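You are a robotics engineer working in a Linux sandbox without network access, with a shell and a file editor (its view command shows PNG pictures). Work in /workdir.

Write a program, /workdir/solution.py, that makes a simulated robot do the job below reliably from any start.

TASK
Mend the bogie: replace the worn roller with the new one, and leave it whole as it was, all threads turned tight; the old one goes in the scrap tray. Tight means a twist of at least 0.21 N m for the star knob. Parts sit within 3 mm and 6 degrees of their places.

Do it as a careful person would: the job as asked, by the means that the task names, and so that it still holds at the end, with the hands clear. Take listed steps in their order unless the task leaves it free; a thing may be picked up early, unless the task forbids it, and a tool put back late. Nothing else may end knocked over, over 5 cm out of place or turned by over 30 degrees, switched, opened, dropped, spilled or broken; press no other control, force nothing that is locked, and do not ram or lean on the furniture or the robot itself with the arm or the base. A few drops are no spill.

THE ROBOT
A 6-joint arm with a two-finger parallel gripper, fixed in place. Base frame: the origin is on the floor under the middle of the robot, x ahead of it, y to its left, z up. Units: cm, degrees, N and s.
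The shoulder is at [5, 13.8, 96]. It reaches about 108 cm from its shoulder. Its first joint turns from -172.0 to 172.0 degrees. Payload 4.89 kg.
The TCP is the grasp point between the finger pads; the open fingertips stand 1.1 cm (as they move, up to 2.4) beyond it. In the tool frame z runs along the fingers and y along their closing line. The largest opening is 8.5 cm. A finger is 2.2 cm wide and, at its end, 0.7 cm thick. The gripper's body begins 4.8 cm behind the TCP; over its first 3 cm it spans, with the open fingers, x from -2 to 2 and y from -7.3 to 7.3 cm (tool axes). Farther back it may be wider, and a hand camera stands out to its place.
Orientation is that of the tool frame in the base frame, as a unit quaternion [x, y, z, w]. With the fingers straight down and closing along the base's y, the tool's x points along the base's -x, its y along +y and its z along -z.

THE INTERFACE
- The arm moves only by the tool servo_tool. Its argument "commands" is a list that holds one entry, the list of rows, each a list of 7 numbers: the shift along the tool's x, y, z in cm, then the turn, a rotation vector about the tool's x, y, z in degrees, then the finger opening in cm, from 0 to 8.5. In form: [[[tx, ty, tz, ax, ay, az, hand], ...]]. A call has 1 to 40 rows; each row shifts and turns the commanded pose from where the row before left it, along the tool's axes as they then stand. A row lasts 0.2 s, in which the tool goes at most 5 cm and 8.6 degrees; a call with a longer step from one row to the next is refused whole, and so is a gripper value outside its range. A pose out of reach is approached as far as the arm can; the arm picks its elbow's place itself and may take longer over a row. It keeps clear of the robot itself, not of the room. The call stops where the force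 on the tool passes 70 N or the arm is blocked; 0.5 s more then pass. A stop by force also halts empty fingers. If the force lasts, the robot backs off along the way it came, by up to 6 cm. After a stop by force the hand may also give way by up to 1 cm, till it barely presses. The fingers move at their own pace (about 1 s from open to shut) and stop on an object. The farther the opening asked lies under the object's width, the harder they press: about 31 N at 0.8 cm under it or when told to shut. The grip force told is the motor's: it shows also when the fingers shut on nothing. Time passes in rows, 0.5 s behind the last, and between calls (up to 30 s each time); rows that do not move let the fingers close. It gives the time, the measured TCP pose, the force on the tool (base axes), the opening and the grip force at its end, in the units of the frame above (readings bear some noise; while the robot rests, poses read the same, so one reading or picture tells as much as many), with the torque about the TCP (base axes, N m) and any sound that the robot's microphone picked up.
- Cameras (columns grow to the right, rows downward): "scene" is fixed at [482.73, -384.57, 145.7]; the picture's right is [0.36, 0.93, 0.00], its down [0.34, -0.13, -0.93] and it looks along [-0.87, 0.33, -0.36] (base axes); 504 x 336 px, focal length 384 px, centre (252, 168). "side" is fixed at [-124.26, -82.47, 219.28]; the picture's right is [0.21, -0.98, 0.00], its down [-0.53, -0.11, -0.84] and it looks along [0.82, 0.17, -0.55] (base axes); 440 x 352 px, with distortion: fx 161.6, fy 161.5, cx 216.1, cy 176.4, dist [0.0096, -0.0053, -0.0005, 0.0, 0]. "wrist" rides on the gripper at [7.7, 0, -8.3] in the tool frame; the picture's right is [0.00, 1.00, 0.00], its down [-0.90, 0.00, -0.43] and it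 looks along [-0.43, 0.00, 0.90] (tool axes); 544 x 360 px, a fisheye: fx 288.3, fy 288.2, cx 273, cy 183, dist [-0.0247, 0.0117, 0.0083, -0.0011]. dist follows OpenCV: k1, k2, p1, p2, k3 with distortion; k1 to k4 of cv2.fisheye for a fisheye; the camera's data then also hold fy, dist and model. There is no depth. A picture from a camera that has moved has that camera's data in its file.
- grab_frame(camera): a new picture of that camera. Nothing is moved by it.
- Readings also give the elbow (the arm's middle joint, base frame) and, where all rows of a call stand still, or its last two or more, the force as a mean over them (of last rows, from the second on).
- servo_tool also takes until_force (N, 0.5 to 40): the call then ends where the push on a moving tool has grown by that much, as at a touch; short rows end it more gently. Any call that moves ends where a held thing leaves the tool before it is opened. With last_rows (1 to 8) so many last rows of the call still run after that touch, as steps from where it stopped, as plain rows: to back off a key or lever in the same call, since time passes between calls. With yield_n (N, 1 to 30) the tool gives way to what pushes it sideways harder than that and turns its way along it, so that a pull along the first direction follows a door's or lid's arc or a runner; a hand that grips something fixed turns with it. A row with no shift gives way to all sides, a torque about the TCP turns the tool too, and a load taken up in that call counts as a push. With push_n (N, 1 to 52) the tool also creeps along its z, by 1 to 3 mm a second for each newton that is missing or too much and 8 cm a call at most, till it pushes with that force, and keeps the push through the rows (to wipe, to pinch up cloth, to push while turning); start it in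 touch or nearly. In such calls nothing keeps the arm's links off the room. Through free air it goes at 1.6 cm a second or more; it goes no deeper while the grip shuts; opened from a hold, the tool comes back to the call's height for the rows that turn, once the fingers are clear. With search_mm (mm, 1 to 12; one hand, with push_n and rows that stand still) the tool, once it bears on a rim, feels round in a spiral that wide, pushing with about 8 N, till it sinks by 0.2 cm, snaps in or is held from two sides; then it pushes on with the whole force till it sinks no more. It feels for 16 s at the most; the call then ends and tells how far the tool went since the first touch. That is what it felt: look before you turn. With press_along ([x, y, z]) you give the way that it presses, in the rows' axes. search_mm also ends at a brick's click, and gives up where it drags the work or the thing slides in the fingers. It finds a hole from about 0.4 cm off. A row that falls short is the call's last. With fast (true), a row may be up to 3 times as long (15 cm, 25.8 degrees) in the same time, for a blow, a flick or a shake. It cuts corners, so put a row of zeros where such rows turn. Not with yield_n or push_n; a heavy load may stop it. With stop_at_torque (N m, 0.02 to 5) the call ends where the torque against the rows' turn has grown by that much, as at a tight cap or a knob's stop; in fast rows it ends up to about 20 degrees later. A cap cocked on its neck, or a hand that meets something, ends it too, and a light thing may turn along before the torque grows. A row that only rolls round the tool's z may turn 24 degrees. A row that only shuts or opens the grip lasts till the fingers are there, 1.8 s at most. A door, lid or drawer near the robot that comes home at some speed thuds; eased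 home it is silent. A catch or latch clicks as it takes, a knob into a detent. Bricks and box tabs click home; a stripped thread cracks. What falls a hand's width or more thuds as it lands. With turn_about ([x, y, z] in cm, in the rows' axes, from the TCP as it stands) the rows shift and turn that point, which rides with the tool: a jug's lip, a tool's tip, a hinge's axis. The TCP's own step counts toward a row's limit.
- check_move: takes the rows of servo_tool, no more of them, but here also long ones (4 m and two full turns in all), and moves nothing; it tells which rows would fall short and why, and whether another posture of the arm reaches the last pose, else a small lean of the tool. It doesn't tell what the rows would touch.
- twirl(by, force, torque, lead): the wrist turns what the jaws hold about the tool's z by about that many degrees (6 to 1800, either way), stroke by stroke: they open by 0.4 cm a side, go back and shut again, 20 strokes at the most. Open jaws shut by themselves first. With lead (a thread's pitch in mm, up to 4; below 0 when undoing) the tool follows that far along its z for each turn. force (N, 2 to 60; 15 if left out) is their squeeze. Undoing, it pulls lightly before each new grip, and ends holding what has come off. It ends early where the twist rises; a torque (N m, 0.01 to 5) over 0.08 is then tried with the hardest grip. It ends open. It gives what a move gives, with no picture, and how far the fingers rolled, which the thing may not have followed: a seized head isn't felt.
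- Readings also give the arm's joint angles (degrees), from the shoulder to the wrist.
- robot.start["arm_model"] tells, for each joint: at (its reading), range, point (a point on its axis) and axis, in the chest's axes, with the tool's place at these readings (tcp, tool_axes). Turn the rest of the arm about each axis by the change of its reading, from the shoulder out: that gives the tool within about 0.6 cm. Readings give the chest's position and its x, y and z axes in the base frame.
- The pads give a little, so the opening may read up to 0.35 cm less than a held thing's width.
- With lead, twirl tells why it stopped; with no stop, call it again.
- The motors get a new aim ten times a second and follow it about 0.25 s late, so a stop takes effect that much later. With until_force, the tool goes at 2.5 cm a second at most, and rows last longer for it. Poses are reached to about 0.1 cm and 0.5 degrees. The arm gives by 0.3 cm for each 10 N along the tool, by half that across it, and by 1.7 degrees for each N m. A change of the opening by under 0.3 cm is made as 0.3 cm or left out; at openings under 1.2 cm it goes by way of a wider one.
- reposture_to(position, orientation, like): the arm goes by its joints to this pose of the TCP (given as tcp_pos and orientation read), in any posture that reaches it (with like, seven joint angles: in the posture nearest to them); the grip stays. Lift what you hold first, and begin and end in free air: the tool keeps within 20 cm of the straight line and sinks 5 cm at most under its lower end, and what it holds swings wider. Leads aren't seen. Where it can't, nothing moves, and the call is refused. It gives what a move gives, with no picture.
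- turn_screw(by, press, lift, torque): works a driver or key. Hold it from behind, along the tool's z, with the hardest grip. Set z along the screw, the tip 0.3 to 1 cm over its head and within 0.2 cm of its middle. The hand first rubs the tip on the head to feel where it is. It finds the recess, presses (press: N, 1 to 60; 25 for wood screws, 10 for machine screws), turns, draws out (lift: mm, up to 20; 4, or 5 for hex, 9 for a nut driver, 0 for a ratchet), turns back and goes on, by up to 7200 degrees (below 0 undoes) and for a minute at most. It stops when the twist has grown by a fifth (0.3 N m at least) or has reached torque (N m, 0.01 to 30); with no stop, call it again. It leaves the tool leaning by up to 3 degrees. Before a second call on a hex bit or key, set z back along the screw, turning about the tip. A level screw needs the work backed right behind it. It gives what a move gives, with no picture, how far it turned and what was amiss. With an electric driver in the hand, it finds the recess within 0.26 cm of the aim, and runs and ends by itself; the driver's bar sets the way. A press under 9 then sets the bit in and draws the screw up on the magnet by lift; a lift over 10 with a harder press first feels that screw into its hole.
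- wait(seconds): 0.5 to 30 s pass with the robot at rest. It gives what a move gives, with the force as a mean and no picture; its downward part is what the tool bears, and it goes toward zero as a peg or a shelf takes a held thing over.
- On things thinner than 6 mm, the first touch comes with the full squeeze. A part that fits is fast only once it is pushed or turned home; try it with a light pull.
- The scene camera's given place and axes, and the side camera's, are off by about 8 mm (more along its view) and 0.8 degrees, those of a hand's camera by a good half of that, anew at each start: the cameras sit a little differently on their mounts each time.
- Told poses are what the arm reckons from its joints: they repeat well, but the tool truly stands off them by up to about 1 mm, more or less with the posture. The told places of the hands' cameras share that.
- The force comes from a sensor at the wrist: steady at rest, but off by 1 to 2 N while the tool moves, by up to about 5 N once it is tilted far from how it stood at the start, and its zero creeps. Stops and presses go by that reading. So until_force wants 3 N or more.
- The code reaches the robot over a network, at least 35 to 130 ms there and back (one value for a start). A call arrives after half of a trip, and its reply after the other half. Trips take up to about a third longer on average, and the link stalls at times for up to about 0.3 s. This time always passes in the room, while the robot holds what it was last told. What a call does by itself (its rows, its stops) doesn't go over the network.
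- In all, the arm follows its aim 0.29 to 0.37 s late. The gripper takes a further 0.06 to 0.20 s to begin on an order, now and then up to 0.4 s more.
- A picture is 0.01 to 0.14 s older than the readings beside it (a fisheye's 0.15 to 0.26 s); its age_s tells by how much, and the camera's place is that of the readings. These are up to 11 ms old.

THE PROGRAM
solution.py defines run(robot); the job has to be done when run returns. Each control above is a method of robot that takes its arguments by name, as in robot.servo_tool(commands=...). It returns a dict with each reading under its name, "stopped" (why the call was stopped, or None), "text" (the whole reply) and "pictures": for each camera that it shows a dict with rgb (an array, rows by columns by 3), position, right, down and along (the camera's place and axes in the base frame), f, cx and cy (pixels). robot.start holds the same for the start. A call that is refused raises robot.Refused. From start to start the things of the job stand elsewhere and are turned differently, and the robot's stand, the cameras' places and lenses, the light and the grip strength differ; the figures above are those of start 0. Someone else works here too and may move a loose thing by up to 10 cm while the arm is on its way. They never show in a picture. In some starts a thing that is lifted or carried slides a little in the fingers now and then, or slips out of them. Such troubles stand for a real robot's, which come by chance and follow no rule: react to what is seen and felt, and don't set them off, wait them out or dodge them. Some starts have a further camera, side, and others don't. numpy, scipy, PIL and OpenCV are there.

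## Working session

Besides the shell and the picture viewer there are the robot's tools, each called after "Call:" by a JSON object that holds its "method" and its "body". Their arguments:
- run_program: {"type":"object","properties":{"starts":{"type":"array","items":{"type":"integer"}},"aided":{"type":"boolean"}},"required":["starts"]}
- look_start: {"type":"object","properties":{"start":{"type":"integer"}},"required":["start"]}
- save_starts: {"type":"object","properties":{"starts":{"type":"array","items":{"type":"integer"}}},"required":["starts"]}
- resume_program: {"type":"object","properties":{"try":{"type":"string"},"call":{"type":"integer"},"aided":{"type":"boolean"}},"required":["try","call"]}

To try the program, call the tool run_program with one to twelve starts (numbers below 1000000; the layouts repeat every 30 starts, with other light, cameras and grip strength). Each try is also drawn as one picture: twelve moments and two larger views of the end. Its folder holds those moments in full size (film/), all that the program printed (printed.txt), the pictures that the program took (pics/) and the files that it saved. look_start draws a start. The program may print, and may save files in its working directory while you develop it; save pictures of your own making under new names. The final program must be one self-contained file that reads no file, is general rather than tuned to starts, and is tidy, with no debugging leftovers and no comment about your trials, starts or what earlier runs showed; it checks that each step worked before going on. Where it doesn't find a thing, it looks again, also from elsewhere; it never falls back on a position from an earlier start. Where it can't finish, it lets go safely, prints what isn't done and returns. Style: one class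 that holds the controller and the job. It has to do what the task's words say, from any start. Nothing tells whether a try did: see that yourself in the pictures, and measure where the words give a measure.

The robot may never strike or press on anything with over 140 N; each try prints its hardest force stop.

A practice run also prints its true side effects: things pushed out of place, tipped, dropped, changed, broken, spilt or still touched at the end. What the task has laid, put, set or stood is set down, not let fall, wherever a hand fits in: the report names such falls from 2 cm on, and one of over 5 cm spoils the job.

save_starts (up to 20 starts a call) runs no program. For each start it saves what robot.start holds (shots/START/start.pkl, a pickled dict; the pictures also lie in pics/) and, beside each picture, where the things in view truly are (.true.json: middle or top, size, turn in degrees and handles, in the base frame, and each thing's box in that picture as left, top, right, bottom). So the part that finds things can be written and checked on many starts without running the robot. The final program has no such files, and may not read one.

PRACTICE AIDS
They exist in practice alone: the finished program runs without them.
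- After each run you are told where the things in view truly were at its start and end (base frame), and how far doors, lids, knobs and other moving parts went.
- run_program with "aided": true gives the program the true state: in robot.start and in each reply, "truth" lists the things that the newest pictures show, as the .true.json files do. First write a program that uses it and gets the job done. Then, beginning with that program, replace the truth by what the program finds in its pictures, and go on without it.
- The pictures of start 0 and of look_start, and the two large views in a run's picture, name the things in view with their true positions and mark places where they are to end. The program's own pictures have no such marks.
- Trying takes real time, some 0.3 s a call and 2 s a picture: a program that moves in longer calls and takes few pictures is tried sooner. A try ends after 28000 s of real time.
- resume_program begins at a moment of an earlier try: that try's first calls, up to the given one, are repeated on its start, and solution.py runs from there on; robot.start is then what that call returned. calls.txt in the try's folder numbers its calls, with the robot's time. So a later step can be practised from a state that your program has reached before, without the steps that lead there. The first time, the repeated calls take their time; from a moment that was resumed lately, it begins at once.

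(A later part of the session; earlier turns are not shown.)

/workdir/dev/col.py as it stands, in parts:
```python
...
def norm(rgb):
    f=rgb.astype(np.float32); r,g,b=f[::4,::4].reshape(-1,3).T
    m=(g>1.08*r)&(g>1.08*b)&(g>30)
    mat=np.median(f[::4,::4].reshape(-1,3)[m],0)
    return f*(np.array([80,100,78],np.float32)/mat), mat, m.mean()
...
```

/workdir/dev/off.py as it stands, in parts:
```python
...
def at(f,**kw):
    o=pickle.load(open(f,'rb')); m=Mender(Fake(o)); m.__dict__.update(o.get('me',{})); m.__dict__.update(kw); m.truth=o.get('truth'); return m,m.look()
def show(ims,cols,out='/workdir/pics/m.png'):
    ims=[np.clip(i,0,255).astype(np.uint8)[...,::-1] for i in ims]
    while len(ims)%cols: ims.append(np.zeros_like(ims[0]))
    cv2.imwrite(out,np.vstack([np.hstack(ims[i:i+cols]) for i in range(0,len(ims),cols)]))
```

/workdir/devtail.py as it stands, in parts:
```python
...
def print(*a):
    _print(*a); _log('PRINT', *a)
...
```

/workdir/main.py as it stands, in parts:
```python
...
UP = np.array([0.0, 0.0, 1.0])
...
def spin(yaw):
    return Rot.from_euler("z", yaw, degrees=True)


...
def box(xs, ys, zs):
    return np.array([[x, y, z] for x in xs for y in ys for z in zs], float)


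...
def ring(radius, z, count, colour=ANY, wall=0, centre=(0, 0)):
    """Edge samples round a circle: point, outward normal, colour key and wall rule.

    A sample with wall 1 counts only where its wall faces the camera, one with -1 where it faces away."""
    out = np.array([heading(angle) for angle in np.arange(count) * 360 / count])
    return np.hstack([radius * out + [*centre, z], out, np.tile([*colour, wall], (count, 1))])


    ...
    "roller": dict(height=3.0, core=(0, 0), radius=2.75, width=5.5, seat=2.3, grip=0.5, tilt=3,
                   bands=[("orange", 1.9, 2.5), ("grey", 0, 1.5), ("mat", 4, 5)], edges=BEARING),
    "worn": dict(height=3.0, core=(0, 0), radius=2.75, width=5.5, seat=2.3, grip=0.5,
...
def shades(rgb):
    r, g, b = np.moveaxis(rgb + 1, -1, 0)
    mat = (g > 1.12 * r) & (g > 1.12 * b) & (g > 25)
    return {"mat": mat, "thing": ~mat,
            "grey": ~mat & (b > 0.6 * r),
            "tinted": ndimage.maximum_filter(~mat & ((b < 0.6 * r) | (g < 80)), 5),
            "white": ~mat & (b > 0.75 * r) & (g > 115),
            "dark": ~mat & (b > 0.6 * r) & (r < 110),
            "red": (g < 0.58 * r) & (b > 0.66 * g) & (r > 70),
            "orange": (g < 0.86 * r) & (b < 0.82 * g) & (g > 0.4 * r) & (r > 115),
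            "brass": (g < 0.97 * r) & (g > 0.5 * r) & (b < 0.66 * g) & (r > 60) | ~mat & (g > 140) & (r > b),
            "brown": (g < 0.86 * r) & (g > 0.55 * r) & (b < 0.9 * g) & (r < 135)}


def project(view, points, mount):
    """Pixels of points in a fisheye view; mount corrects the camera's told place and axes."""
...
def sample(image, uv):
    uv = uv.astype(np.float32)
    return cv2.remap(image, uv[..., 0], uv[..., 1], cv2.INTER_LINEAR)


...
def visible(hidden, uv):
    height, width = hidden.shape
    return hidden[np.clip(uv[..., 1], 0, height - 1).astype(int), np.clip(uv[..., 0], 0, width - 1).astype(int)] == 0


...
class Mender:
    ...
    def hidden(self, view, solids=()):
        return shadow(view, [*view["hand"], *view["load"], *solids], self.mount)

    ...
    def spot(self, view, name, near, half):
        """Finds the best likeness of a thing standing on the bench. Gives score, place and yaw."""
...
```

```bash
cd /workdir && sed -n 480,1000p main.py
```

```text
            if np.linalg.norm((seat - self.tcp)[:2]) > 1 or abs(yaw - self.yaw) > 20:
                self.travel(seat, yaw, opening=opening)
            self.go(np.array([*seat[:2], self.bench + height]), yaw, opening=opening, still=2)
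            view = self.look()
            if not self.track_base(view):
                self.find("base")
            elif np.linalg.norm(self.seat(name) - seat) < 0.6:
                return view
        raise RuntimeError("the bogie can't be made out")

    def find(self, name):
        """Finds the bogie or the tray again from high above. Gives the view that shows it."""
        centre = self.things[name]["place"]
        outward = bearing(centre)
        for turn, height in ((0, 27), (60, 27), (-60, 27), (0, 36)):
            self.travel(centre - 4 * heading(outward), outward + turn, height)
            view = self.look()
            if self.sight(view, name, 20):
                return view
        raise RuntimeError(f"the {name} is nowhere to be seen")

    def seat(self, name):
        base = self.things["base"]
        return base["place"] + self.things[name]["post"] * POST_X * heading(base["yaw"]) + self.kind(name)["seat"] * UP

    # ---- Getting to know the bench ----

    def survey(self):
        """Looks round from above until the bogie, the new roller and the tray are found."""
        wanted = {"base": "base", "tray": "tray", "new roller": "roller"}
        self.things = {name: dict(kind=kind, place=None, yaw=0.0, mounted=False) for name, kind in wanted.items()}
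        best = dict.fromkeys(wanted, (0.0, None, 0.0))
        points = level_grid(self.bench * UP, MAP_HALF, MAP_STEP)
        self.mat = np.zeros(points.shape[:2], bool)
        self.go(np.array([*self.tcp[:2], max(self.tcp[2], self.bench + 34)]), opening=8.5)
        first = (38, 64, 90) if bearing(self.tcp) < 64 else (90, 64, 38)
        stations = [(54, turn) for turn in first] + [(68, turn) for turn in (105, 80, 55, 30)]
        stations += [(42, turn) for turn in (10, 40, 70, 100, 130)]
        for count, (radius, turn) in enumerate(stations, 1):
            self.travel(radius * heading(turn), turn, 36)
            view = self.look()
            self.mat |= self.shades_at(view, points)[0]["mat"]
            for name in wanted:
                best[name] = max(best[name], self.spot(view, name, (radius + 12) * heading(turn), 45),
                                 key=lambda find: find[0])
            if count >= len(first) and min(find[0] for find in best.values()) > 0.75:
                break
        for name, (score, place, yaw) in best.items():
            if score < 0.65:
                raise RuntimeError(f"the {name} is nowhere to be seen")
            self.things[name].update(place=place, yaw=yaw)
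        self.mat |= np.linalg.norm((points - best["new roller"][1])[..., :2], axis=-1) < 6
        self.mat = ndimage.median_filter(self.mat, 3)

    def on_bench(self, name):
        return name != self.held and self.things[name]["place"] is not None and not self.things[name]["mounted"]

    def clearance(self, points, ignore=None):
        """Distance from points to the nearest thing on the bench, or to its edge."""
        cell = (np.moveaxis(points[..., 1::-1], -1, 0) + MAP_HALF) / MAP_STEP
        room = MAP_STEP * ndimage.map_coordinates(ndimage.distance_transform_edt(self.mat), cell, order=1)
        for name, thing in self.things.items():
            if name != ignore and self.on_bench(name):
                kind = self.kind(name)
                distance = box_distance(points, thing["place"], thing["yaw"], kind["core"]) - kind["radius"]
                room = np.minimum(room, distance + (0 if name in ("base", "tray") else 3.5))
        return room

    def free_place(self, yaw=0.0, half_length=0.0):
        """A roomy place near the bogie for something of that half length."""
        base = self.things["base"]["place"]
        points = level_grid(base, 45, 1.0)
        room = np.min([self.clearance(points + side * half_length * heading(yaw)) for side in (-1, 0, 1)], axis=0)
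        radius = np.linalg.norm(points[..., :2], axis=-1)
        cost = (np.linalg.norm(points - base, axis=-1) + 8 * np.maximum(10 - room, 0)
                + 3 * np.maximum(np.abs(radius - 64) - 17, 0))
        at = np.unravel_index(np.argmin(cost), cost.shape)
        if room[at] < 6:
            raise RuntimeError("there is no room on the bench")
        return points[at]

    def over_free_place(self, yaw, half_length=0.0):
        """Brings the hand over a free place and sees that it is bare."""
        for _ in range(5):
            place = self.free_place(yaw, half_length)
            self.travel(place - 3 * heading(yaw), yaw)
            points = level_grid(place, half_length + 4, 0.25)
            shade, _ = self.shades_at(self.look(), points)
            taken = ndimage.binary_opening(shade["thing"], iterations=2)
            taken &= box_distance(points, place, yaw, (half_length, 0)) < 4
            if not taken.any():
                return place
            cells = np.round((points[taken][:, 1::-1] + MAP_HALF) / MAP_STEP).astype(int)
            self.mat[tuple(cells.T)] = False
        raise RuntimeError("there is no bare place on the bench")

    def touch_bench(self):
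        place = self.over_free_place(self.yaw)
        tip = tip_length(2.4)
        self.go(place + (tip + 4) * UP, opening=2.4)
        if not self.feel(self.bench + tip - 4, 0.3):
            raise RuntimeError("the bench is not where it seemed to be")
        self.go(self.tcp + 0.5 * UP)
        self.feel(self.tcp[2] - 1.5, 0.1, 4)
        self.bench = self.tcp[2] - tip
        for thing in self.things.values():
            thing["place"][2] = self.bench

    def calibrate(self):
        """Fits the camera's mount and the bogie's pose to views from four sides; finds the worn end."""
        base = self.things["base"]
        for _ in range(3):
            views = []
            turns = [(135, 24), (45, 18), (-45, 18), (-135, 24)]
            for turn, height in turns if self.yaw > self.rest_yaw(base["place"]) else turns[::-1]:
                yaw = self.rest_yaw(base["place"]) + turn
                aside = heading(yaw + 90)
                self.travel(base["place"] - 5 * np.sign(aside @ base["place"]) * aside, yaw, height, 8.5)
                views.append(self.look())
                if len(views) == 1 and not self.sight(views[0], "base", 12):
                    break
            else:
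                place, rot, mount = base["place"], spin(base["yaw"]), np.zeros(6)
                for span in (12, 3):
                    stack = [place + rot.apply(solid) for solid in STACK]
                    sights = [(view, KNOB_DISCS, shadow(view, view["hand"], mount)) for view in views]
                    sights += [(view, KINDS["base"]["edges"], shadow(view, view["hand"] + stack, mount))
                               for view in views]
                    place, rot, mount, share = fit(sights, place, rot, [2, 2, 0, 0, 0, 5], mount,
                                                   [0.5, 0.5, 0.5, 0.01, 0.01, 0.01], span)
                if share > 0.92:
                    self.mount = mount
                    base.update(place=place, yaw=bearing(rot.apply([1, 0, 0])))
                    return self.find_worn_end(views)
            self.find("base")
        raise RuntimeError("the bogie can't be measured")

    def find_worn_end(self, views):
        """Turns the base's yaw so that it points to the roller that isn't orange."""
        base = self.things["base"]
        orange = []
        for side in (1, -1):
            tread = base["place"] + side * POST_X * heading(base["yaw"]) + ring(2.5, 5, 60)[None, :, :3]
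            orange.append(np.mean([self.shades_at(view, tread)[0]["orange"].mean() for view in views]))
        if max(orange) < 0.1 or min(orange) > 0.5 * max(orange):
            raise RuntimeError("the worn roller can't be told from the good one")
        if orange[0] > orange[1]:
            base["yaw"] += 180
        for name, kind, post in (("first knob", "knob", -1), ("second knob", "knob", 1), ("plate", "plate", 0),
                                 ("spacer", "spacer", 1), ("worn roller", "worn", 1)):
            self.things[name] = dict(kind=kind, place=None, yaw=base["yaw"], post=post, mounted=True, raised=0.0)
        self.things["new roller"]["post"] = 1

    # ---- Holding ----

    def held_pose(self):
        return self.tcp + self.rot.apply(self.hold["offset"]), self.rot * self.hold["turn"]

    def fit_held(self, view, offset, turn):
        """Fits the held part, starting from a pose in the tool frame.

        Gives its top and its turn in that frame, and the share of its edges that fit."""
        kind = self.kind(self.held)
        sights = [(view, kind["edges"], shadow(view, view["hand"], self.mount))]
        place, rot = self.tcp + self.rot.apply(offset), self.rot * turn
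        for _ in range(2):
            place, rot, _, share = fit(sights, place, rot, [1, 0.3, 1, 1, 10, 2 * bool(kind["core"][0])],
                                       self.mount, span=3)
        return self.rot.inv().apply(place + rot.apply(kind["height"] * UP) - self.tcp), self.rot.inv() * rot, share

    def note_hold(self, name, bottom):
        """Measures how a part lies in the fingers while it still rests level at a known height."""
        kind = self.kind(name)
        view = self.look()
        place, rot = np.array([*self.tcp[:2], bottom]), spin(self.yaw)
        place, rot, _, _ = fit([(view, kind["edges"], shadow(view, view["hand"], self.mount))], place, rot,
                               [0.5, 0.3, 0, 0, 0, 2 * bool(kind["core"][0])], self.mount, span=8)
        self.held = name
        offset, turn = self.rot.inv().apply(place - self.tcp), self.rot.inv() * rot
        seen_top, seen_turn, _ = self.fit_held(view, offset, turn)
        self.hold = dict(offset=offset, turn=turn, taken_offset=offset, taken_turn=turn,
                         seen_top=seen_top, seen_turn=seen_turn)

    def check_hold(self, view):
        """Follows a part that has slid in the fingers. True if it still lies well enough to be fitted."""
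        hold, kind = self.hold, self.kind(self.held)
        fits = [self.fit_held(view, hold["taken_offset"] + [0, 0, slide], hold["taken_turn"])
                for slide in (0, 0.3, -0.3, 0.6)]
        top, turn, share = max(fits, key=lambda found: found[2] - 0.2 * np.linalg.norm(found[0] - hold["seen_top"]))
        if share < 0.4:
            return False
        slide, tilt = top - hold["seen_top"], (turn * hold["seen_turn"].inv()).as_rotvec(degrees=True)
        ray = top - self.rot.inv().apply(view["position"] - self.tcp)
        ray /= np.linalg.norm(ray)
        if abs(np.cross(ray, slide)[1]) < 0.05 and abs(ray @ slide) < 0.4:
            slide -= ray * (ray @ slide)    # depth is the least certain, and a true slide shows across it
        hold.update(offset=hold["taken_offset"] + slide, turn=spin(tilt[2]) * hold["taken_turn"])
        return np.linalg.norm(tilt[:2]) < kind["tilt"] and slide[2] < 0.6 * (kind["height"] - kind["grip"])

    def lose(self):
        """Notes that the held part has left the fingers: onto its post if it was over it, else hereabouts."""
        place = self.held_pose()[0]
        self.things[self.held].update(place=np.array([*place[:2], self.bench]),
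                                      mounted=np.linalg.norm((place - self.seat(self.held))[:2]) < 0.5)
        self.held = None

    def release(self):
        name, (place, rot) = self.held, self.held_pose()
        self.held = None
        self.grip(self.kind(name)["width"] + 1.6)
        self.things[name].update(place=np.array([*place[:2], self.bench]), yaw=bearing(rot.apply([1, 0, 0])))

    def reach_for(self, name, place, yaw):
        """Brings the open fingers down round a part."""
        kind = self.kind(name)
        z = place[2] + kind["grip"] + tip_length(kind["width"])
        yaw, opening = self.usable_yaw(yaw, place), kind["width"] + 1.7
        if abs(yaw - self.yaw) > 10:
            self.go(np.array([*place[:2], self.tcp[2]]), yaw)
        self.go(np.array([*place[:2], z + kind["height"] - kind["grip"] + 0.4]), yaw, opening=opening)
        if self.feel(z, 0.4, over=place) and self.tcp[2] > z + 0.2:
            raise RuntimeError("the fingers met something on the way down")

    def expect_grip(self, name):
        """Checks that the fingers have closed on a part. One that has been off its post may lie elsewhere."""
        if not self.gripping(name):
            self.things[name]["mounted"] = self.things[name]["place"] is None
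            raise RuntimeError("the fingers did not close on it")

    def close_on(self, name, bottom):
        self.grip(self.kind(name)["width"] - 1.1)
        self.expect_grip(name)
        self.note_hold(name, bottom)

    def grasp_yaw(self, name):
        """The yaw that leaves the fingers, the knuckles and the camera most room round a loose part."""
        thing, kind = self.things[name], self.kind(name)
        place, rest = thing["place"], self.rest_yaw(thing["place"])
        if kind["core"][0]:
            yaws = rest + wrap(thing["yaw"] - rest + np.array([0, 180]))
            return yaws[0] if abs(yaws[0] - rest) < WRIST_END else yaws[1]
        yaws = rest + np.arange(-150, 151, 10)
        finger = kind["width"] / 2 + 1.4
        probes = np.array([[0, finger, 0], [0, -finger, 0], [0, 6, 0], [0, -6, 0], [-8, 0, 0]])
        room = self.clearance(np.array([place + spin(yaw).apply(probes) for yaw in yaws]), name)
        merit = np.minimum(room, [5, 5, 3, 3, 4]) @ [3, 3, 1, 1, 1] - 0.003 * np.abs(yaws - self.yaw)
        return yaws[np.argmax(merit)]

    def pick_up(self, name):
        """Takes a part from the bench. One that is not there may have fallen back onto its post."""
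        if not self.locate(name):
            self.things[name]["mounted"] = True
            raise RuntimeError("it is nowhere to be seen")
        self.reach_for(name, self.things[name]["place"], self.grasp_yaw(name))
        self.close_on(name, self.bench)
        self.rise()

    def set_down(self, place, yaw):
        """Lowers the held part until it rests at a place, and lets go."""
        above = place + (self.hold["offset"][2] + 5) * UP
        self.go(np.array([*place[:2], self.tcp[2]]), self.usable_yaw(yaw, place))
        self.go(above)
        low = place[2] + self.hold["offset"][2]
        self.feel(low + 1.2, 0.5) or self.feel(low - 0.6, 0.15, 4)
        if self.tcp[2] > low + 1.4:
            raise RuntimeError("something is in the way")
        self.release()
        self.rise()

    def park(self, name):
        half_length = self.kind(name)["core"][0]
        yaw = self.yaw if half_length else self.rest_yaw(self.tcp) + np.clip(self.yaw - self.rest_yaw(self.tcp), -120, 120)
        self.set_down(self.over_free_place(yaw, half_length), yaw)

    # ---- Taking apart ----

    def draw_off(self):
        """Draws the held part up until it is clear of its post."""
        thing = self.things[self.held]
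        thing["mounted"] = self.feel(self.bench + STUD_TOP + 0.9 + self.hold["offset"][2], 0.5, 9)
        if thing["mounted"]:
            raise RuntimeError("it sticks on its post")

    def lift_off(self, name):
        """Takes a loose part off its post."""
        self.hover(name, 13, self.kind(name)["width"] + 1.7)
        seat = self.seat(name)
        self.reach_for(name, seat, self.work_yaw(name))
        self.close_on(name, seat[2])
        self.draw_off()

    def threaded(self):
        """Pulls lightly at the knob in the fingers. True if its thread holds it."""
        return self.feel(self.tcp[2] + 0.5, 0.1, 5)

    def unscrew(self, name):
        """Undoes a knob stroke by stroke, and ends holding it."""
        thing, kind = self.things[name], self.kind(name)
        depth = kind["grip"] + tip_length(kind["width"])
        self.hover(name, 14, kind["width"] + 1.7)
        seat = self.seat(name)
        start_yaw = self.rest_yaw(seat) - WRIST_END
        self.reach_for(name, seat + thing["raised"] * UP, start_yaw)
        for _ in range(12):
            self.twist(-2 * WRIST_END, 24, kind["width"] - 1)
            self.expect_grip(name)
            thing["raised"] = min(thing["raised"] + STROKE, THREAD)
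            if thing["raised"] > 0.6 * THREAD and not self.threaded():
                thing["mounted"] = False
                self.note_hold(name, self.tcp[2] - depth)
                return self.rise()
            self.go(seat + (thing["raised"] + depth) * UP, start_yaw, opening=kind["width"] + 1)
        raise RuntimeError("it does not come off")

    def scrap(self, name):
        """Sets the worn roller down in the tray, and sees that it lies there."""
        tray = self.things["tray"]
        self.find("tray")
        along, across = heading(tray["yaw"]), heading(tray["yaw"] + 90)
        place = tray["place"] + 0.4 * UP
        if self.reaching_lean(place + TRAVEL * UP).any():
            place -= 1.2 * along * np.sign(along @ place) + 1.2 * across * np.sign(across @ place)
        rest = self.rest_yaw(place)
        self.set_down(place, rest + wrap(tray["yaw"] + 90 - rest, 180))
        self.sight(self.find("tray"), name)
        if box_distance(self.things[name]["place"], tray["place"], tray["yaw"], KINDS["tray"]["core"]) > -1:
            raise RuntimeError("it does not lie in the tray")

    # ---- Putting together ----

    def line_up(self, name):
        """Brings the held part over its post, just clear of the stud. Gives the TCP's place with it seated."""
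        if not self.check_hold(self.hover(name, STUD_TOP + 0.9 + self.hold["offset"][2])):
            raise RuntimeError("it has shifted in the fingers")
        yaw = self.yaw
        if self.things[name]["kind"] == "knob":
            yaw = self.rest_yaw(self.tcp) + WRIST_END
        elif self.things[name]["kind"] == "plate":
            yaw += wrap(self.things["base"]["yaw"] - bearing(self.held_pose()[1].apply([1, 0, 0])), 180)
        if abs(yaw - self.yaw) > 0.5:
            self.go(self.tcp, yaw)
        return self.seat(name) - self.rot.apply(self.hold["offset"])

    def seated(self, name):
        """Sees whether the held part is at its seat."""
        return self.track_base(self.look()) and np.linalg.norm(self.held_pose()[0] - self.seat(name)) < 0.35

    def put_on(self, name):
        """Slides the held part down its post to its seat."""
        for _ in range(3):
            home = self.line_up(name)
            self.feel(home[2] - 0.5, 0.2, 6, over=home)
            if self.tcp[2] > home[2] + 0.2:
                self.feel(home[2] - 0.5, 0.15, 14)
            for _ in range(2):
                if self.tcp[2] > home[2] + 0.6:
                    self.servo([np.zeros(6)] * 2, push_n=10, search_mm=3)
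            if self.seated(name):
                self.things[name]["mounted"] = True
                return self.release()
            self.draw_off()
        raise RuntimeError("it does not go onto its post")

    def start_thread(self, name):
        """Sets the held knob on its stud and turns it till the thread holds it."""
        for attempt in range(4):
            home = self.line_up(name)
            if self.feel(home[2] + THREAD - 0.5, 0.12, 4, over=home):
                if attempt > 1:
                    self.servo([np.zeros(6)] * 2, push_n=5, search_mm=2)
                self.twist(2 * WRIST_END, 8.5, push_n=3, stop_at_torque=0.15,
                           turn_about=[*map(float, self.hold["offset"][:2]), 0.0])
                if self.threaded():
                    return
            self.draw_off()
        raise RuntimeError("its thread does not take")

    def screw_on(self, name):
        """Starts the held knob on its thread, runs it home stroke by stroke and tightens it."""
        thing, kind = self.things[name], self.kind(name)
        self.start_thread(name)
        self.held = None
        thing.update(mounted=True, raised=THREAD - STROKE)
        seat = self.seat(name)
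        centre, start_yaw = seat + (kind["grip"] + tip_length(kind["width"])) * UP, self.rest_yaw(seat) + WRIST_END
        for _ in range(12):
            self.go(centre + thing["raised"] * UP, start_yaw, opening=kind["width"] + 1)
            step = 24 if thing["raised"] > STROKE + 0.15 else 10
            stopped = self.twist(2 * WRIST_END, step, kind["width"] - 1, stop_at_torque=0.12)
            self.expect_grip(name)
            thing["raised"] = max(thing["raised"] - LEAD * (start_yaw - self.yaw) / 360, 0)
            if stopped and thing["raised"] < 0.35 and self.tighten(name, centre):
                return
        raise RuntimeError("it does not run home")

    def tighten(self, name, centre):
        """Turns a knob on in small steps, reading the twist at rest. True if it has become tight."""
        width = self.kind(name)["width"]
        self.go(centre, max(self.yaw, self.rest_yaw(centre) - 60), opening=width + 1, still=2)
        zero = self.state["torque"][2]
        twist = 0.0
        for _ in range(10):
            self.servo([[0, 0, 0, 0, 0, 5 if twist < 0.18 else 2.5], np.zeros(6)], width - 1.5)
            twist = max(twist, self.state["torque"][2] - zero)
            if twist >= TWIST_AIM:
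                break
        self.grip(width + 1.6)
        print(f"{name}: turned with {twist:.2f} N m")
        return twist >= TWIST_LEAST

    # ---- The job ----

    def take(self, name):
        if not self.things[name]["mounted"]:
            self.pick_up(name)
        elif self.things[name]["kind"] == "knob":
            self.unscrew(name)
        else:
            self.lift_off(name)

    def let_go(self):
        """Leaves the hand empty and clear of the bench, with a held part set down."""
        if self.held and self.things[self.held]["mounted"]:
            self.feel(self.seat(self.held)[2] + self.hold["offset"][2], 0.3, 6)
            self.release()
        elif self.held:
            self.rise()
            self.park(self.held)
        self.grip(max(self.opening, min(self.state["finger_gap"] + 1.5, 8.5)))
        self.rise()

    def transfer(self, name, deliver):
        """Takes a part and delivers it; after a mishap it is found and taken anew. True if it is done."""
        for attempt in range(10):
            try:
                if attempt:
                    self.let_go()
                self.take(name)
                deliver(name)
                return True
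            except RuntimeError as trouble:
                print(f"{name}: {trouble}")
        return False

    def prepare(self):
        """Gets to know the bench and the bogie. True if that is done."""
        for _ in range(3):
            try:
                self.survey()
                self.touch_bench()
                self.calibrate()
                return True
            except RuntimeError as trouble:
                print(f"Looking round: {trouble}")
        return False

    def mend(self):
        steps = {"take off the first knob": ("first knob", self.park),
                 "take off the second knob": ("second knob", self.park),
                 "take off the plate": ("plate", self.park),
                 "take off the spacer": ("spacer", self.park),
                 "scrap the worn roller": ("worn roller", self.scrap),
                 "fit the new roller": ("new roller", self.put_on),
                 "fit the spacer": ("spacer", self.put_on),
                 "fit the plate": ("plate", self.put_on),
                 "screw on the second knob": ("second knob", self.screw_on),
                 "screw on the first knob": ("first knob", self.screw_on)}
        undone = list(steps)
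        try:
            for step, (name, deliver) in steps.items() if self.prepare() else ():
                if self.transfer(name, deliver):
                    undone.remove(step)
                    continue
                self.let_go()
                if name != "worn roller" or self.things[name]["place"] is None:
                    break
            self.rise()
            self.go(self.tcp + 10 * UP)
        except (RuntimeError, self.robot.Refused) as trouble:
            print(f"Stopped: {trouble}")
        print(f"Not done: {'; '.join(undone)}." if undone else "The bogie is mended.")


def run(robot):
    Mender(robot).mend()
```

```bash
cd /workdir && cat dev/t7.py; echo ------; cat dev/t10.py; echo ------; cat dev/off.py; echo ------; cat devtail.py; echo -----; cat lg.sh ev.sh; ls data | head -50; ls runs/015_start68 | head -30; nproc
```

```text
from off import *
W={"base": "base", "tray": "tray", "new roller": "roller"}; N={'base':'bogie base','tray':'scrap tray','new roller':'roller'}
for st in sorted(os.listdir('../data'),key=int):
    best={n:[] for n in W}; T={}; t0=time.time()
    for f in ('o12','o52'):
        m,v=at(f'../data/{st}/{f}.pkl'); m.things={n:dict(kind=k,place=None,yaw=0,mounted=False) for n,k in W.items()}
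        for t in m.truth:
            if not(t['name']=='roller' and t['centre'][2]>76): T[t['name']]=t
        for n in W: best[n].append(m.spot(v,n,m.tcp+[0,12,0],45))
    s=st
    for n in W:
        t=T.get(N[n],dict(centre=[0,0],yaw=0)); s+=' | '+n
        for b in best[n]: s+=' %.2f(%.1f,%d)'%(b[0],np.linalg.norm(b[1][:2]-t['centre'][:2]),wrap(b[2]-t['yaw'],180)*(n!='new roller'))
    print(s,'%.1f'%(time.time()-t0))
------
# spot/sight of loose parts against truth over saved views
import sys; sys.path.insert(0,'/workdir/dev')
from off import *
NAMES={'star knob':'knob','bronze spacer':'spacer','bridge plate':'plate','roller':'roller','worn roller':'worn'}
for d in sys.argv[1:]:
    for f in sorted(glob.glob(f'/workdir/runs/{d}/v*.pkl')):
        m,v=at(f)
        if not m.truth or 'plate' not in m.things: continue
        for t in m.truth:
            k=NAMES.get(t['name'])
            if not k or t['foot_top_z'][0]>74.6: continue
            p=np.array([*t['centre'][:2],m.bench])
            if m.held and np.linalg.norm((p-m.tcp)[:2])<1: continue
            uv=project(v,p+UP,m.mount)
            if not visible(m.hidden(v),uv[None])[0] or np.linalg.norm((p-m.tcp)[:2])>22: continue
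            keep={n:x for n,x in m.things.items() if n=='base' or (x['place'] is not None and np.linalg.norm((x['place']-p)[:2])>8)}
            old=m.things; m.things={**keep,'X':dict(kind=k,place=p+[2,1,0],yaw=0.0,mounted=False)}
            sc,pl,yaw=m.spot(v,'X',p+[2,1,0],14)
            ok=m.sight(v,'X'); e=(m.things['X']['place']-p)[:2]
            dist=np.linalg.norm(p-v['position'])
            flag='' if ok and np.linalg.norm(e)<0.25 else '<<<<'
            if flag or sc<0.85: print(d,os.path.basename(f),k,'d %.0f'%dist,'score %.2f'%sc,np.round((pl-p)[:2],2),ok,np.round(e,2),flag)
            m.things=old
------
import sys,pickle,glob,os,time
sys.path.insert(0,'/workdir')
from main import *
import main
np.set_printoptions(precision=3,suppress=True,linewidth=200)
class Fake:
    def __init__(s,o): s.o=o; s.start=o['reading']
    def grab_frame(s,camera): return s.o
def at(f,**kw):
    o=pickle.load(open(f,'rb')); m=Mender(Fake(o)); m.__dict__.update(o.get('me',{})); m.__dict__.update(kw); m.truth=o.get('truth'); return m,m.look()
def show(ims,cols,out='/workdir/pics/m.png'):
    ims=[np.clip(i,0,255).astype(np.uint8)[...,::-1] for i in ims]
    while len(ims)%cols: ims.append(np.zeros_like(ims[0]))
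    cv2.imwrite(out,np.vstack([np.hstack(ims[i:i+cols]) for i in range(0,len(ims),cols)]))
------


# ======== development wrapper ========
import pickle as _pk, sys as _sys, time as _time, traceback as _tb
_LOG = open('log.txt', 'w')
def _log(*a):
    _LOG.write(' '.join(str(np.round(x, 3).tolist()) if isinstance(x, (np.ndarray, float, np.floating)) else str(x) for x in a) + '\n'); _LOG.flush()
def _where():
    f = _sys._getframe(2); n = []
    while f:
        if isinstance(f.f_locals.get('self'), Mender) and f.f_code.co_name not in ('servo', 'mend', 'transfer', 'take', 'wrapped'): n.append(f.f_code.co_name)
        f = f.f_back
    return '<'.join(n[:4])
class _Proxy:
    def __init__(s, r):
        s.r = r; s.start = r.start; s.Refused = r.Refused; s.n = 0; s.k = 0; s.m = None
    def __getattr__(s, name):
        fn = getattr(s.r, name)
        def call(**kw):
            o = fn(**kw); s.n += 1
            if name == 'grab_frame':
                m = s.m; s.k += 1
                _pk.dump(dict(pictures=o['pictures'], truth=o.get('truth'), reading={k: v for k, v in m.state.items() if k not in ('pictures', 'truth')},
                              me={k: v for k, v in m.__dict__.items() if k in ('opening', 'mount', 'bench', 'things', 'held', 'hold')}), open('v%03d.pkl' % s.k, 'wb'))
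                _log(s.n, 'PIC v%03d' % s.k, _where())
                if o.get('truth'):
                    _log('      truth', '; '.join('%s %s y%d t%d' % (t['name'], t['centre'], t['yaw'], t['tilt']) for t in o['truth'] if 'tilt' in t and t['name'] not in ('leaflet', 'oil can') and np.hypot(*(np.array(t['centre'][:2]) - m.tcp[:2])) < (7 if m.held or 'hover' in _where() else 16)))
            elif 'tcp_pos' in o:
                z = Rot.from_quat(o['orientation']).apply([0, 0, 1])
                _log(s.n, 't', o['time'], _where(), {k: v for k, v in kw.items() if k not in ('commands', 'fast')} or '', 'p', o['tcp_pos'], 'tilt', np.round(np.degrees(z[:2]), 1), 'j6', o['joint angles'][-1], 'F', o['contact_force'], 'Tz', o['torque'][2], 'gap', o['finger_gap'], 'gf', o['gripper_force'], (o['stopped'] or '')[:150], o.get('sound') or '')
                if 'search_mm' in kw: _log('     ', o['text'].split('chest axes')[-1][50:].replace('\n', ' | '))
            return o
        return call
_fit = fit
def fit(sights, place, rot, slack, mount, *a, **k):
    r = _fit(sights, place, rot, slack, mount, *a, **k)
    if _sys._getframe(1).f_code.co_name != 'fit_held': _log('      fit', _sys._getframe(1).f_code.co_name, 'at', r[0], 'moved', rot.inv().apply(r[0] - place), 'turn', np.round((rot.inv() * r[1]).as_rotvec(degrees=True), 2), 'share %.2f' % r[3])
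    return r
def _wrap(name, after):
    fn = getattr(Mender, name)
    def wrapped(self, *a, **k):
        r = fn(self, *a, **k); after(self, a, r); return r
    setattr(Mender, name, wrapped)
_wrap('spot', lambda s, a, r: _log('      spot', a[1], '%.2f' % r[0], r[1], r[2]))
_wrap('note_hold', lambda s, a, r: _log('      hold', s.hold['offset'], 'seen', s.hold['seen_top']))
_wrap('check_hold', lambda s, a, r: _log('      check_hold', r, s.hold['offset'], np.round((s.hold['turn'] * s.hold['taken_turn'].inv()).as_rotvec(degrees=True), 1)))
_wrap('fit_held', lambda s, a, r: _sys._getframe(2).f_code.co_name != 'note_hold' and _log('      held: slide', r[0] - s.hold['seen_top'], 'tilt', np.round((r[1] * s.hold['seen_turn'].inv()).as_rotvec(degrees=True), 1), 'share %.2f' % r[2]))
_wrap('seated', lambda s, a, r: _log('      seated', r, s.held_pose()[0] - s.seat(a[0])))
_wrap('calibrate', lambda s, a, r: (_log('      mount', s.mount, 'bench', s.bench, s.things['base']), _pk.dump(s.mat, open('mat.pkl', 'wb'))))
_print = print
def print(*a):
    _print(*a); _log('PRINT', *a)
def run(robot):
    p = _Proxy(robot); m = Mender(p); p.m = m; t0 = _time.time()
    try:
        m.mend()
    except Exception:
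        _log(_tb.format_exc()); _print(_tb.format_exc()[-600:])
    _print('sim', m.state['time'], 'real %.0f' % (_time.time() - t0))
-----
#!/bin/bash
# lg.sh dir from to [width]
awk -v a=$2 -v b=$3 '/^[0-9]+ /{n=$1} n>=a&&n<=b' runs/$1/log.txt | sed "s/stopped in row \([0-9]*\): the force on the tool changed.*/TOUCH r\1/; s/stopped in row \([0-9]*\): the torque grew.*/TORQ r\1/; s/; the commanded.*//; s/'until_force'/uf/; s/, /,/g" | cut -c1-${4:-200}
#!/bin/bash
# ev.sh dir pattern before after [width]: log round the first PRINT that matches
n=$(awk -v p="$2" '/^[0-9]+ /{n=$1} /^PRINT/ && index($0,p){print n; exit}' runs/$1/log.txt)
./lg.sh $1 $((n-$3)) $((n+$4)) ${5:-200}
0
1
10
11
12
13
14
15
16
17
18
19
2
20
21
22
23
24
25
26
27
28
29
3
34
5
53
57
6
7
8
9
calls.txt
film
film.png
log.txt
pics
printed.txt
solution.py
v001.pkl
v002.pkl
v003.pkl
v004.pkl
v005.pkl
v006.pkl
v007.pkl
v008.pkl
v009.pkl
v010.pkl
v011.pkl
v012.pkl
v013.pkl
v014.pkl
v015.pkl
v016.pkl
v017.pkl
v018.pkl
v019.pkl
v020.pkl
v021.pkl
v022.pkl
v023.pkl
2
```

```bash
cd /workdir/dev && cat > t12.py <<'EOF'
# colours of the roller ring, the tray floor and the rim in survey views
from off import *
fs=sorted(glob.glob('../data/*/o12.pkl')+glob.glob('../data/*/o52.pkl'))
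for d in sorted(glob.glob('../runs/01[245]_start*')): fs+=[f'{d}/v00{i}.pkl' for i in (1,2,3)]
R=[];T=[]
for f in fs:
    m,v=at(f)
    if not m.truth: continue
    for t in m.truth:
        if t['name']=='roller' and t['centre'][2]<76:
            p=np.array([*t['centre'][:2],74])+ring(2.2,3,24)[None,:,:3]
            uv=project(v,p,m.mount); s=visible(m.hidden(v),uv)
            if s.all(): R.append((np.median(sample(v['rgb'],uv)[0],axis=0),f))
        if t['name']=='scrap tray':
            p=np.array([*t['centre'][:2],74.4])+spin(t['yaw']).apply(box((-3,0,3),(-2,0,2),(0,)))[None]
            uv=project(v,p,m.mount); s=visible(m.hidden(v),uv)
            if s.all(): T.append((np.median(sample(v['rgb'],uv)[0],axis=0),f))
for name,L in (('roller',R),('tray',T)):
    L.sort(key=lambda x:-x[0][1]/x[0][0]); print(name,len(L))
    for c,f in L[:8]+L[len(L)//2:len(L)//2+1]+L[-3:]:
        r,g,b=c; print('  ',np.round(c),'g/r %.2f b/g %.2f hue %.2f'%(g/r,b/g,(g-b)/(r-b)),f[3:])
EOF
python3 t12.py
```

```text
roller 120
   [82. 95. 72.] g/r 1.16 b/g 0.75 hue 2.32 runs/014_start62/v003.pkl
   [ 88. 103.  80.] g/r 1.16 b/g 0.78 hue 2.59 data/18/o52.pkl
   [83. 94. 63.] g/r 1.13 b/g 0.67 hue 1.54 runs/014_start66/v003.pkl
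   [ 98. 106.  70.] g/r 1.08 b/g 0.65 hue 1.28 runs/014_start66/v001.pkl
   [86. 93. 70.] g/r 1.08 b/g 0.75 hue 1.40 runs/014_start62/v002.pkl
   [90. 94. 68.] g/r 1.04 b/g 0.72 hue 1.18 runs/015_start73/v003.pkl
   [ 98. 102.  78.] g/r 1.04 b/g 0.77 hue 1.20 data/0/o52.pkl
   [107. 110.  86.] g/r 1.02 b/g 0.78 hue 1.12 data/13/o52.pkl
   [172. 121.  71.] g/r 0.70 b/g 0.59 hue 0.49 data/5/o52.pkl
   [240. 131.  65.] g/r 0.55 b/g 0.50 hue 0.38 runs/014_start61/v003.pkl
   [240. 131.  66.] g/r 0.54 b/g 0.50 hue 0.37 data/15/o12.pkl
   [152.  81.  35.] g/r 0.53 b/g 0.43 hue 0.40 runs/015_start71/v002.pkl
tray 30
   [153.  83.  77.] g/r 0.54 b/g 0.92 hue 0.08 data/1/o52.pkl
   [158.  81.  74.] g/r 0.51 b/g 0.91 hue 0.09 data/20/o52.pkl
   [169.  79.  72.] g/r 0.47 b/g 0.91 hue 0.07 data/25/o52.pkl
   [173.  73.  63.] g/r 0.42 b/g 0.86 hue 0.09 data/28/o52.pkl
   [168.  68.  59.] g/r 0.40 b/g 0.87 hue 0.08 data/57/o52.pkl
   [181.  72.  64.] g/r 0.40 b/g 0.89 hue 0.07 data/11/o52.pkl
   [188.  73.  65.] g/r 0.39 b/g 0.89 hue 0.07 data/5/o52.pkl
   [178.  67.  60.] g/r 0.38 b/g 0.89 hue 0.06 data/3/o52.pkl
   [184.  65.  58.] g/r 0.35 b/g 0.89 hue 0.06 data/22/o52.pkl
   [200.  56.  47.] g/r 0.28 b/g 0.84 hue 0.06 runs/014_start65/v003.pkl
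   [221.  58.  53.] g/r 0.26 b/g 0.91 hue 0.03 data/18/o52.pkl
   [199.  51.  40.] g/r 0.26 b/g 0.79 hue 0.07 data/8/o52.pkl
```

```bash
cd /workdir && python3 dev/vw.py 3 1 015_start68/v001 015_start68/v002 015_start68/v003 015_start75/v001 015_start75/v002 015_start75/v003; cat dev/vw.py
```

```text
# vw.py cols scale run/vNNN ...: balanced views, turned upright
import sys; sys.path.insert(0,'/workdir/dev')
from off import *
k=float(sys.argv[2])
show([np.rot90(cv2.resize(at('/workdir/runs/'+f+'.pkl')[1]['rgb'],None,fx=k,fy=k),2) for f in sys.argv[3:]],int(sys.argv[1]))
```

View /workdir/pics/m.png

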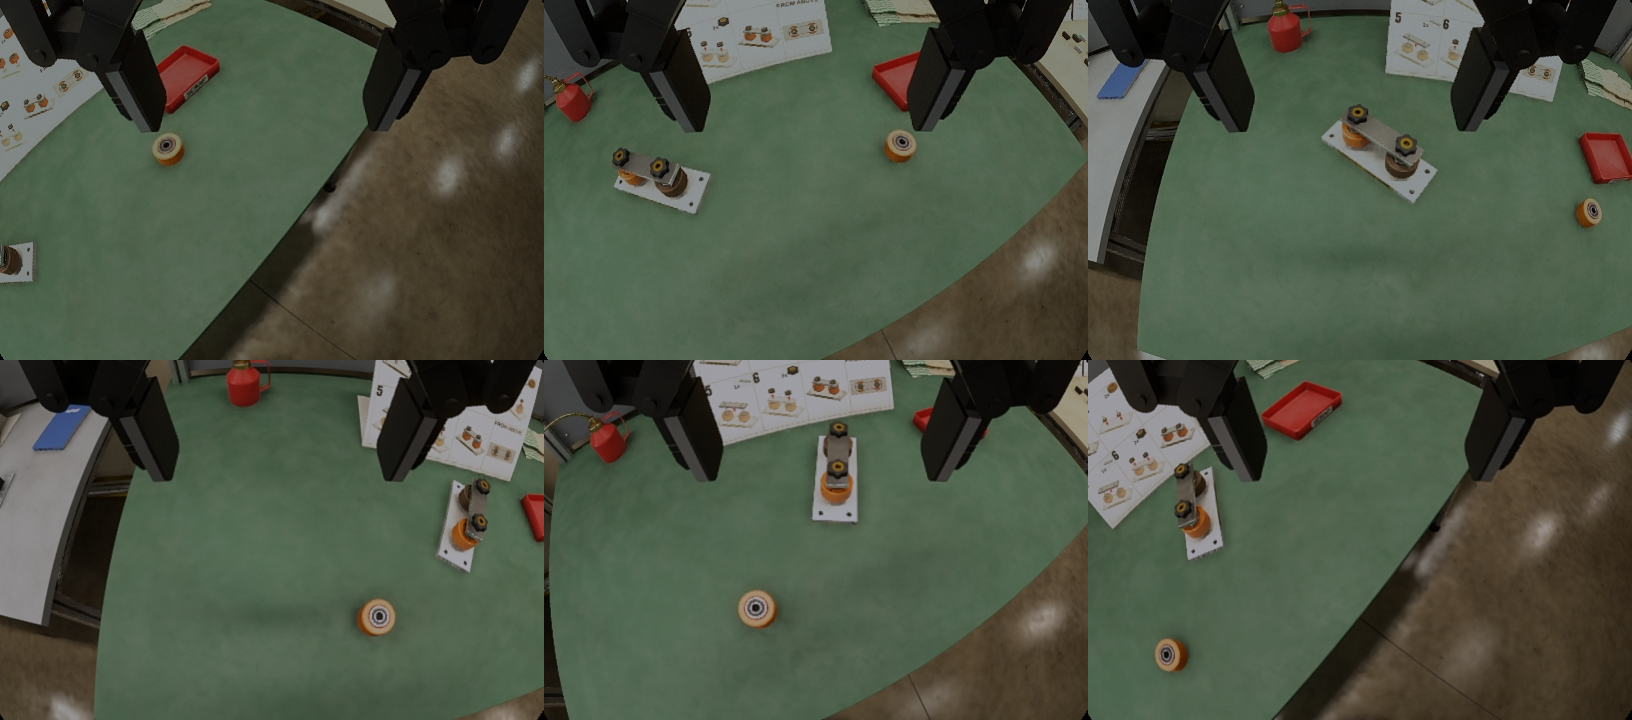

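```bash
cd /workdir && cp main.py dev/main_v2.py && python3 - <<'EOF'
s=open('main.py').read()
s=s.replace('''            "red": (g < 0.58 * r) & (b > 0.66 * g) & (r > 70),
''','''            "red": (g < 0.75 * r) & (g - b < 0.25 * (r - b)) & (r > 70),
            "warm": (g < 0.96 * r) & (g - b > 0.25 * (r - b)) & (b < 0.8 * r) & (r > 100),
''')
s=s.replace('bands=[("orange", 1.9, 2.5), ("grey", 0, 1.5), ("mat", 4, 5)]','bands=[("warm", 1.9, 2.5), ("grey", 0, 1.5), ("mat", 4, 5)]')
open('main.py','w').write(s)
EOF
cd dev && cat > t13.py <<'EOF'
# survey scores over all saved survey views: best right find and best wrong find per start
from off import *
W={"base": "base", "tray": "tray", "new roller": "roller"}; N={'base':'bogie base','tray':'scrap tray','new roller':'roller'}
sets={'d'+st:[f'../data/{st}/{f}.pkl' for f in ('o12','o52')] for st in sorted(os.listdir('../data'),key=int)}
for d in sorted(glob.glob('../runs/01[2-9]_start*')+glob.glob('../runs/0[2-9]?_start*')):
    if os.path.exists(d+'/v003.pkl'): sets[d[8:]]=[f'{d}/v00{i}.pkl' for i in (1,2,3)]
for st,fs in sets.items():
    best={n:[] for n in W}; T={}
    for f in fs:
        m,v=at(f); m.things={n:dict(kind=k,place=None,yaw=0,mounted=False) for n,k in W.items()}
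        for t in m.truth or []:
            if not(t['name']=='roller' and t['centre'][2]>76): T[t['name']]=t
        for n in W: best[n].append(m.spot(v,n,m.tcp*[1.2,1.2,1],45))
    if not T: continue
    s=st
    for n in W:
        t=T.get(N[n],dict(centre=[0,0],yaw=0))
        e=[np.linalg.norm(b[1][:2]-t['centre'][:2]) for b in best[n]]
        good=max([b[0] for b,x in zip(best[n],e) if x<3.5],default=0); bad=max([b[0] for b,x in zip(best[n],e) if x>=3.5],default=0)
        s+=' | %s %.2f (%.2f)%s'%(n,good,bad,' <<<' if good<0.8 or bad>0.62 else '    ')
    print(s)
EOF
time python3 t13.py
```

```text
d0 | base 0.85 (0.00)     | tray 0.91 (0.00)     | new roller 0.99 (0.68) <<<
d1 | base 0.84 (0.00)     | tray 0.99 (0.00)     | new roller 0.99 (0.00)    
d2 | base 0.89 (0.00)     | tray 0.00 (0.89) <<< | new roller 0.93 (0.00)    
d3 | base 0.84 (0.00)     | tray 0.98 (0.00)     | new roller 1.00 (0.00)    
d5 | base 0.89 (0.00)     | tray 0.99 (0.00)     | new roller 1.00 (0.68) <<<
d6 | base 0.82 (0.00)     | tray 0.97 (0.00)     | new roller 0.97 (0.00)    
d7 | base 0.89 (0.00)     | tray 0.98 (0.00)     | new roller 0.97 (0.00)    
d8 | base 0.81 (0.55)     | tray 0.95 (0.00)     | new roller 0.98 (0.00)    
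d9 | base 0.86 (0.00)     | tray 0.97 (0.00)     | new roller 0.92 (0.70) <<<
d10 | base 0.89 (0.00)     | tray 0.97 (0.00)     | new roller 0.95 (0.75) <<<
d11 | base 0.89 (0.00)     | tray 0.98 (0.60)     | new roller 0.95 (0.00)    
d12 | base 0.90 (0.00)     | tray 0.99 (0.00)     | new roller 0.98 (0.74) <<<
d13 | base 0.80 (0.00)     | tray 0.97 (0.00)     | new roller 0.99 (0.73) <<<
d14 | base 0.88 (0.00)     | tray 0.99 (0.00)     | new roller 0.91 (0.00)    
d15 | base 0.82 (0.00)     | tray 0.00 (0.86) <<< | new roller 1.00 (0.71) <<<
d16 | base 0.88 (0.00)     | tray 0.98 (0.77) <<< | new roller 1.00 (0.00)    
d17 | base 0.86 (0.00)     | tray 0.98 (0.00)     | new roller 0.94 (0.69) <<<
d18 | base 0.90 (0.00)     | tray 0.99 (0.00)     | new roller 0.96 (0.72) <<<
d19 | base 0.88 (0.00)     | tray 0.99 (0.00)     | new roller 0.93 (0.76) <<<
d20 | base 0.91 (0.00)     | tray 0.98 (0.57)     | new roller 0.95 (0.00)    
d21 | base 0.88 (0.00)     | tray 0.97 (0.00)     | new roller 1.00 (0.00)    
d22 | base 0.84 (0.00)     | tray 0.94 (0.76) <<< | new roller 1.00 (0.00)    
d23 | base 0.89 (0.00)     | tray 0.98 (0.00)     | new roller 0.92 (0.75) <<<
d24 | base 0.84 (0.00)     | tray 0.98 (0.00)     | new roller 0.98 (0.50)    
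d25 | base 0.86 (0.00)     | tray 0.99 (0.56)     | new roller 0.97 (0.00)    
d26 | base 0.90 (0.00)     | tray 0.00 (0.81) <<< | new roller 0.86 (0.72) <<<
d27 | base 0.76 (0.00) <<< | tray 0.98 (0.00)     | new roller 1.00 (0.00)    
d28 | base 0.88 (0.00)     | tray 0.99 (0.00)     | new roller 0.94 (0.77) <<<
d29 | base 0.84 (0.00)     | tray 0.98 (0.00)     | new roller 0.98 (0.00)    
d34 | base 0.91 (0.00)     | tray 0.99 (0.00)     | new roller 0.99 (0.00)    
d53 | base 0.89 (0.00)     | tray 0.97 (0.00)     | new roller 0.94 (0.76) <<<
d57 | base 0.75 (0.00) <<< | tray 0.99 (0.00)     | new roller 1.00 (0.00)    
012_start30 | base 0.88 (0.00)     | tray 0.00 (0.82) <<< | new roller 0.98 (0.00)    
012_start33 | base 0.85 (0.00)     | tray 0.00 (0.95) <<< | new roller 0.98 (0.00)    
012_start34 | base 0.91 (0.00)     | tray 0.00 (0.94) <<< | new roller 0.98 (0.00)    
012_start42 | base 0.88 (0.00)     | tray 0.00 (0.93) <<< | new roller 1.00 (0.00)    
014_start61 | base 0.86 (0.00)     | tray 0.00 (0.90) <<< | new roller 1.00 (0.00)    
014_start62 | base 0.88 (0.00)     | tray 0.00 (0.89) <<< | new roller 0.96 (0.00)    
014_start65 | base 0.89 (0.00)     | tray 0.93 (0.00)     | new roller 1.00 (0.70) <<<
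014_start66 | base 0.84 (0.00)     | tray 0.00 (0.81) <<< | new roller 0.94 (0.00)    
015_start67 | base 0.86 (0.00)     | tray 0.00 (0.89) <<< | new roller 0.98 (0.00)    
015_start68 | base 0.86 (0.00)     | tray 0.00 (0.75) <<< | new roller 0.94 (0.00)    
015_start69 | base 0.85 (0.00)     | tray 0.00 (0.84) <<< | new roller 0.96 (0.65) <<<
015_start70 | base 0.83 (0.00)     | tray 0.00 (0.94) <<< | new roller 0.95 (0.00)    
015_start71 | base 0.80 (0.00)     | tray 0.00 (0.88) <<< | new roller 0.91 (0.00)    
015_start73 | base 0.80 (0.00) <<< | tray 0.00 (0.80) <<< | new roller 0.98 (0.74) <<<
015_start74 | base 0.88 (0.00)     | tray 0.00 (0.92) <<< | new roller 0.90 (0.00)    
015_start75 | base 0.90 (0.00)     | tray 0.00 (0.86) <<< | new roller 1.00 (0.00)    
015_start76 | base 0.87 (0.63) <<< | tray 0.00 (0.90) <<< | new roller 0.95 (0.00)    
015_start77 | base 0.85 (0.00)     | tray 0.00 (0.79) <<< | new roller 0.96 (0.73) <<<
015_start78 | base 0.90 (0.00)     | tray 0.00 (0.93) <<< | new roller 0.99 (0.00)    
015_start79 | base 0.87 (0.00)     | tray 0.00 (0.92) <<< | new roller 0.97 (0.00)    
real	3m8.318s
user	3m7.432s
sys	0m0.944s
```

```bash
cd /workdir/dev && cat > t14.py <<'EOF'
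from off import *
W={"base": "base", "tray": "tray", "new roller": "roller"}
ims=[]
for st,n in [(s,'new roller') for s in (0,5,10,12,19,23,28,53)]+[(s,'tray') for s in (16,22,11,20)]:
    R=[]
    for f in ('o12','o52'):
        m,v=at(f'../data/{st}/{f}.pkl'); m.things={n:dict(kind=k,place=None,yaw=0,mounted=False) for n,k in W.items()}
        R.append((m.spot(v,n,m.tcp*[1.2,1.2,1],45),v,m))
    (sc,pl,yaw),v,m=min(R,key=lambda r:r[0][0])
    u=project(v,pl+3*UP,m.mount).astype(int); im=cv2.copyMakeBorder(v['rgb'],60,60,60,60,cv2.BORDER_CONSTANT)
    ims.append(cv2.resize(im[u[1]+10:u[1]+110,u[0]+10:u[0]+110],None,fx=2.5,fy=2.5)); print(st,n,round(sc,2),pl)
show(ims,6)
EOF
python3 t14.py
```

```text
0 new roller 0.68 [83.588 32.788 74.   ]
5 new roller 0.68 [72.704 87.104 74.   ]
10 new roller 0.75 [98.424 85.76  74.   ]
12 new roller 0.74 [92.896 84.036 74.   ]
19 new roller 0.76 [97.892 84.06  74.   ]
23 new roller 0.75 [98.812 83.612 74.   ]
28 new roller 0.77 [92.788 83.26  74.   ]
53 new roller 0.76 [98.024 84.06  74.   ]
16 tray 0.77 [66.352 60.752 74.   ]
22 tray 0.76 [66.436 66.036 74.   ]
11 tray 0.6 [66.812 54.352 74.   ]
20 tray 0.57 [ 0.436 96.776 74.   ]
```

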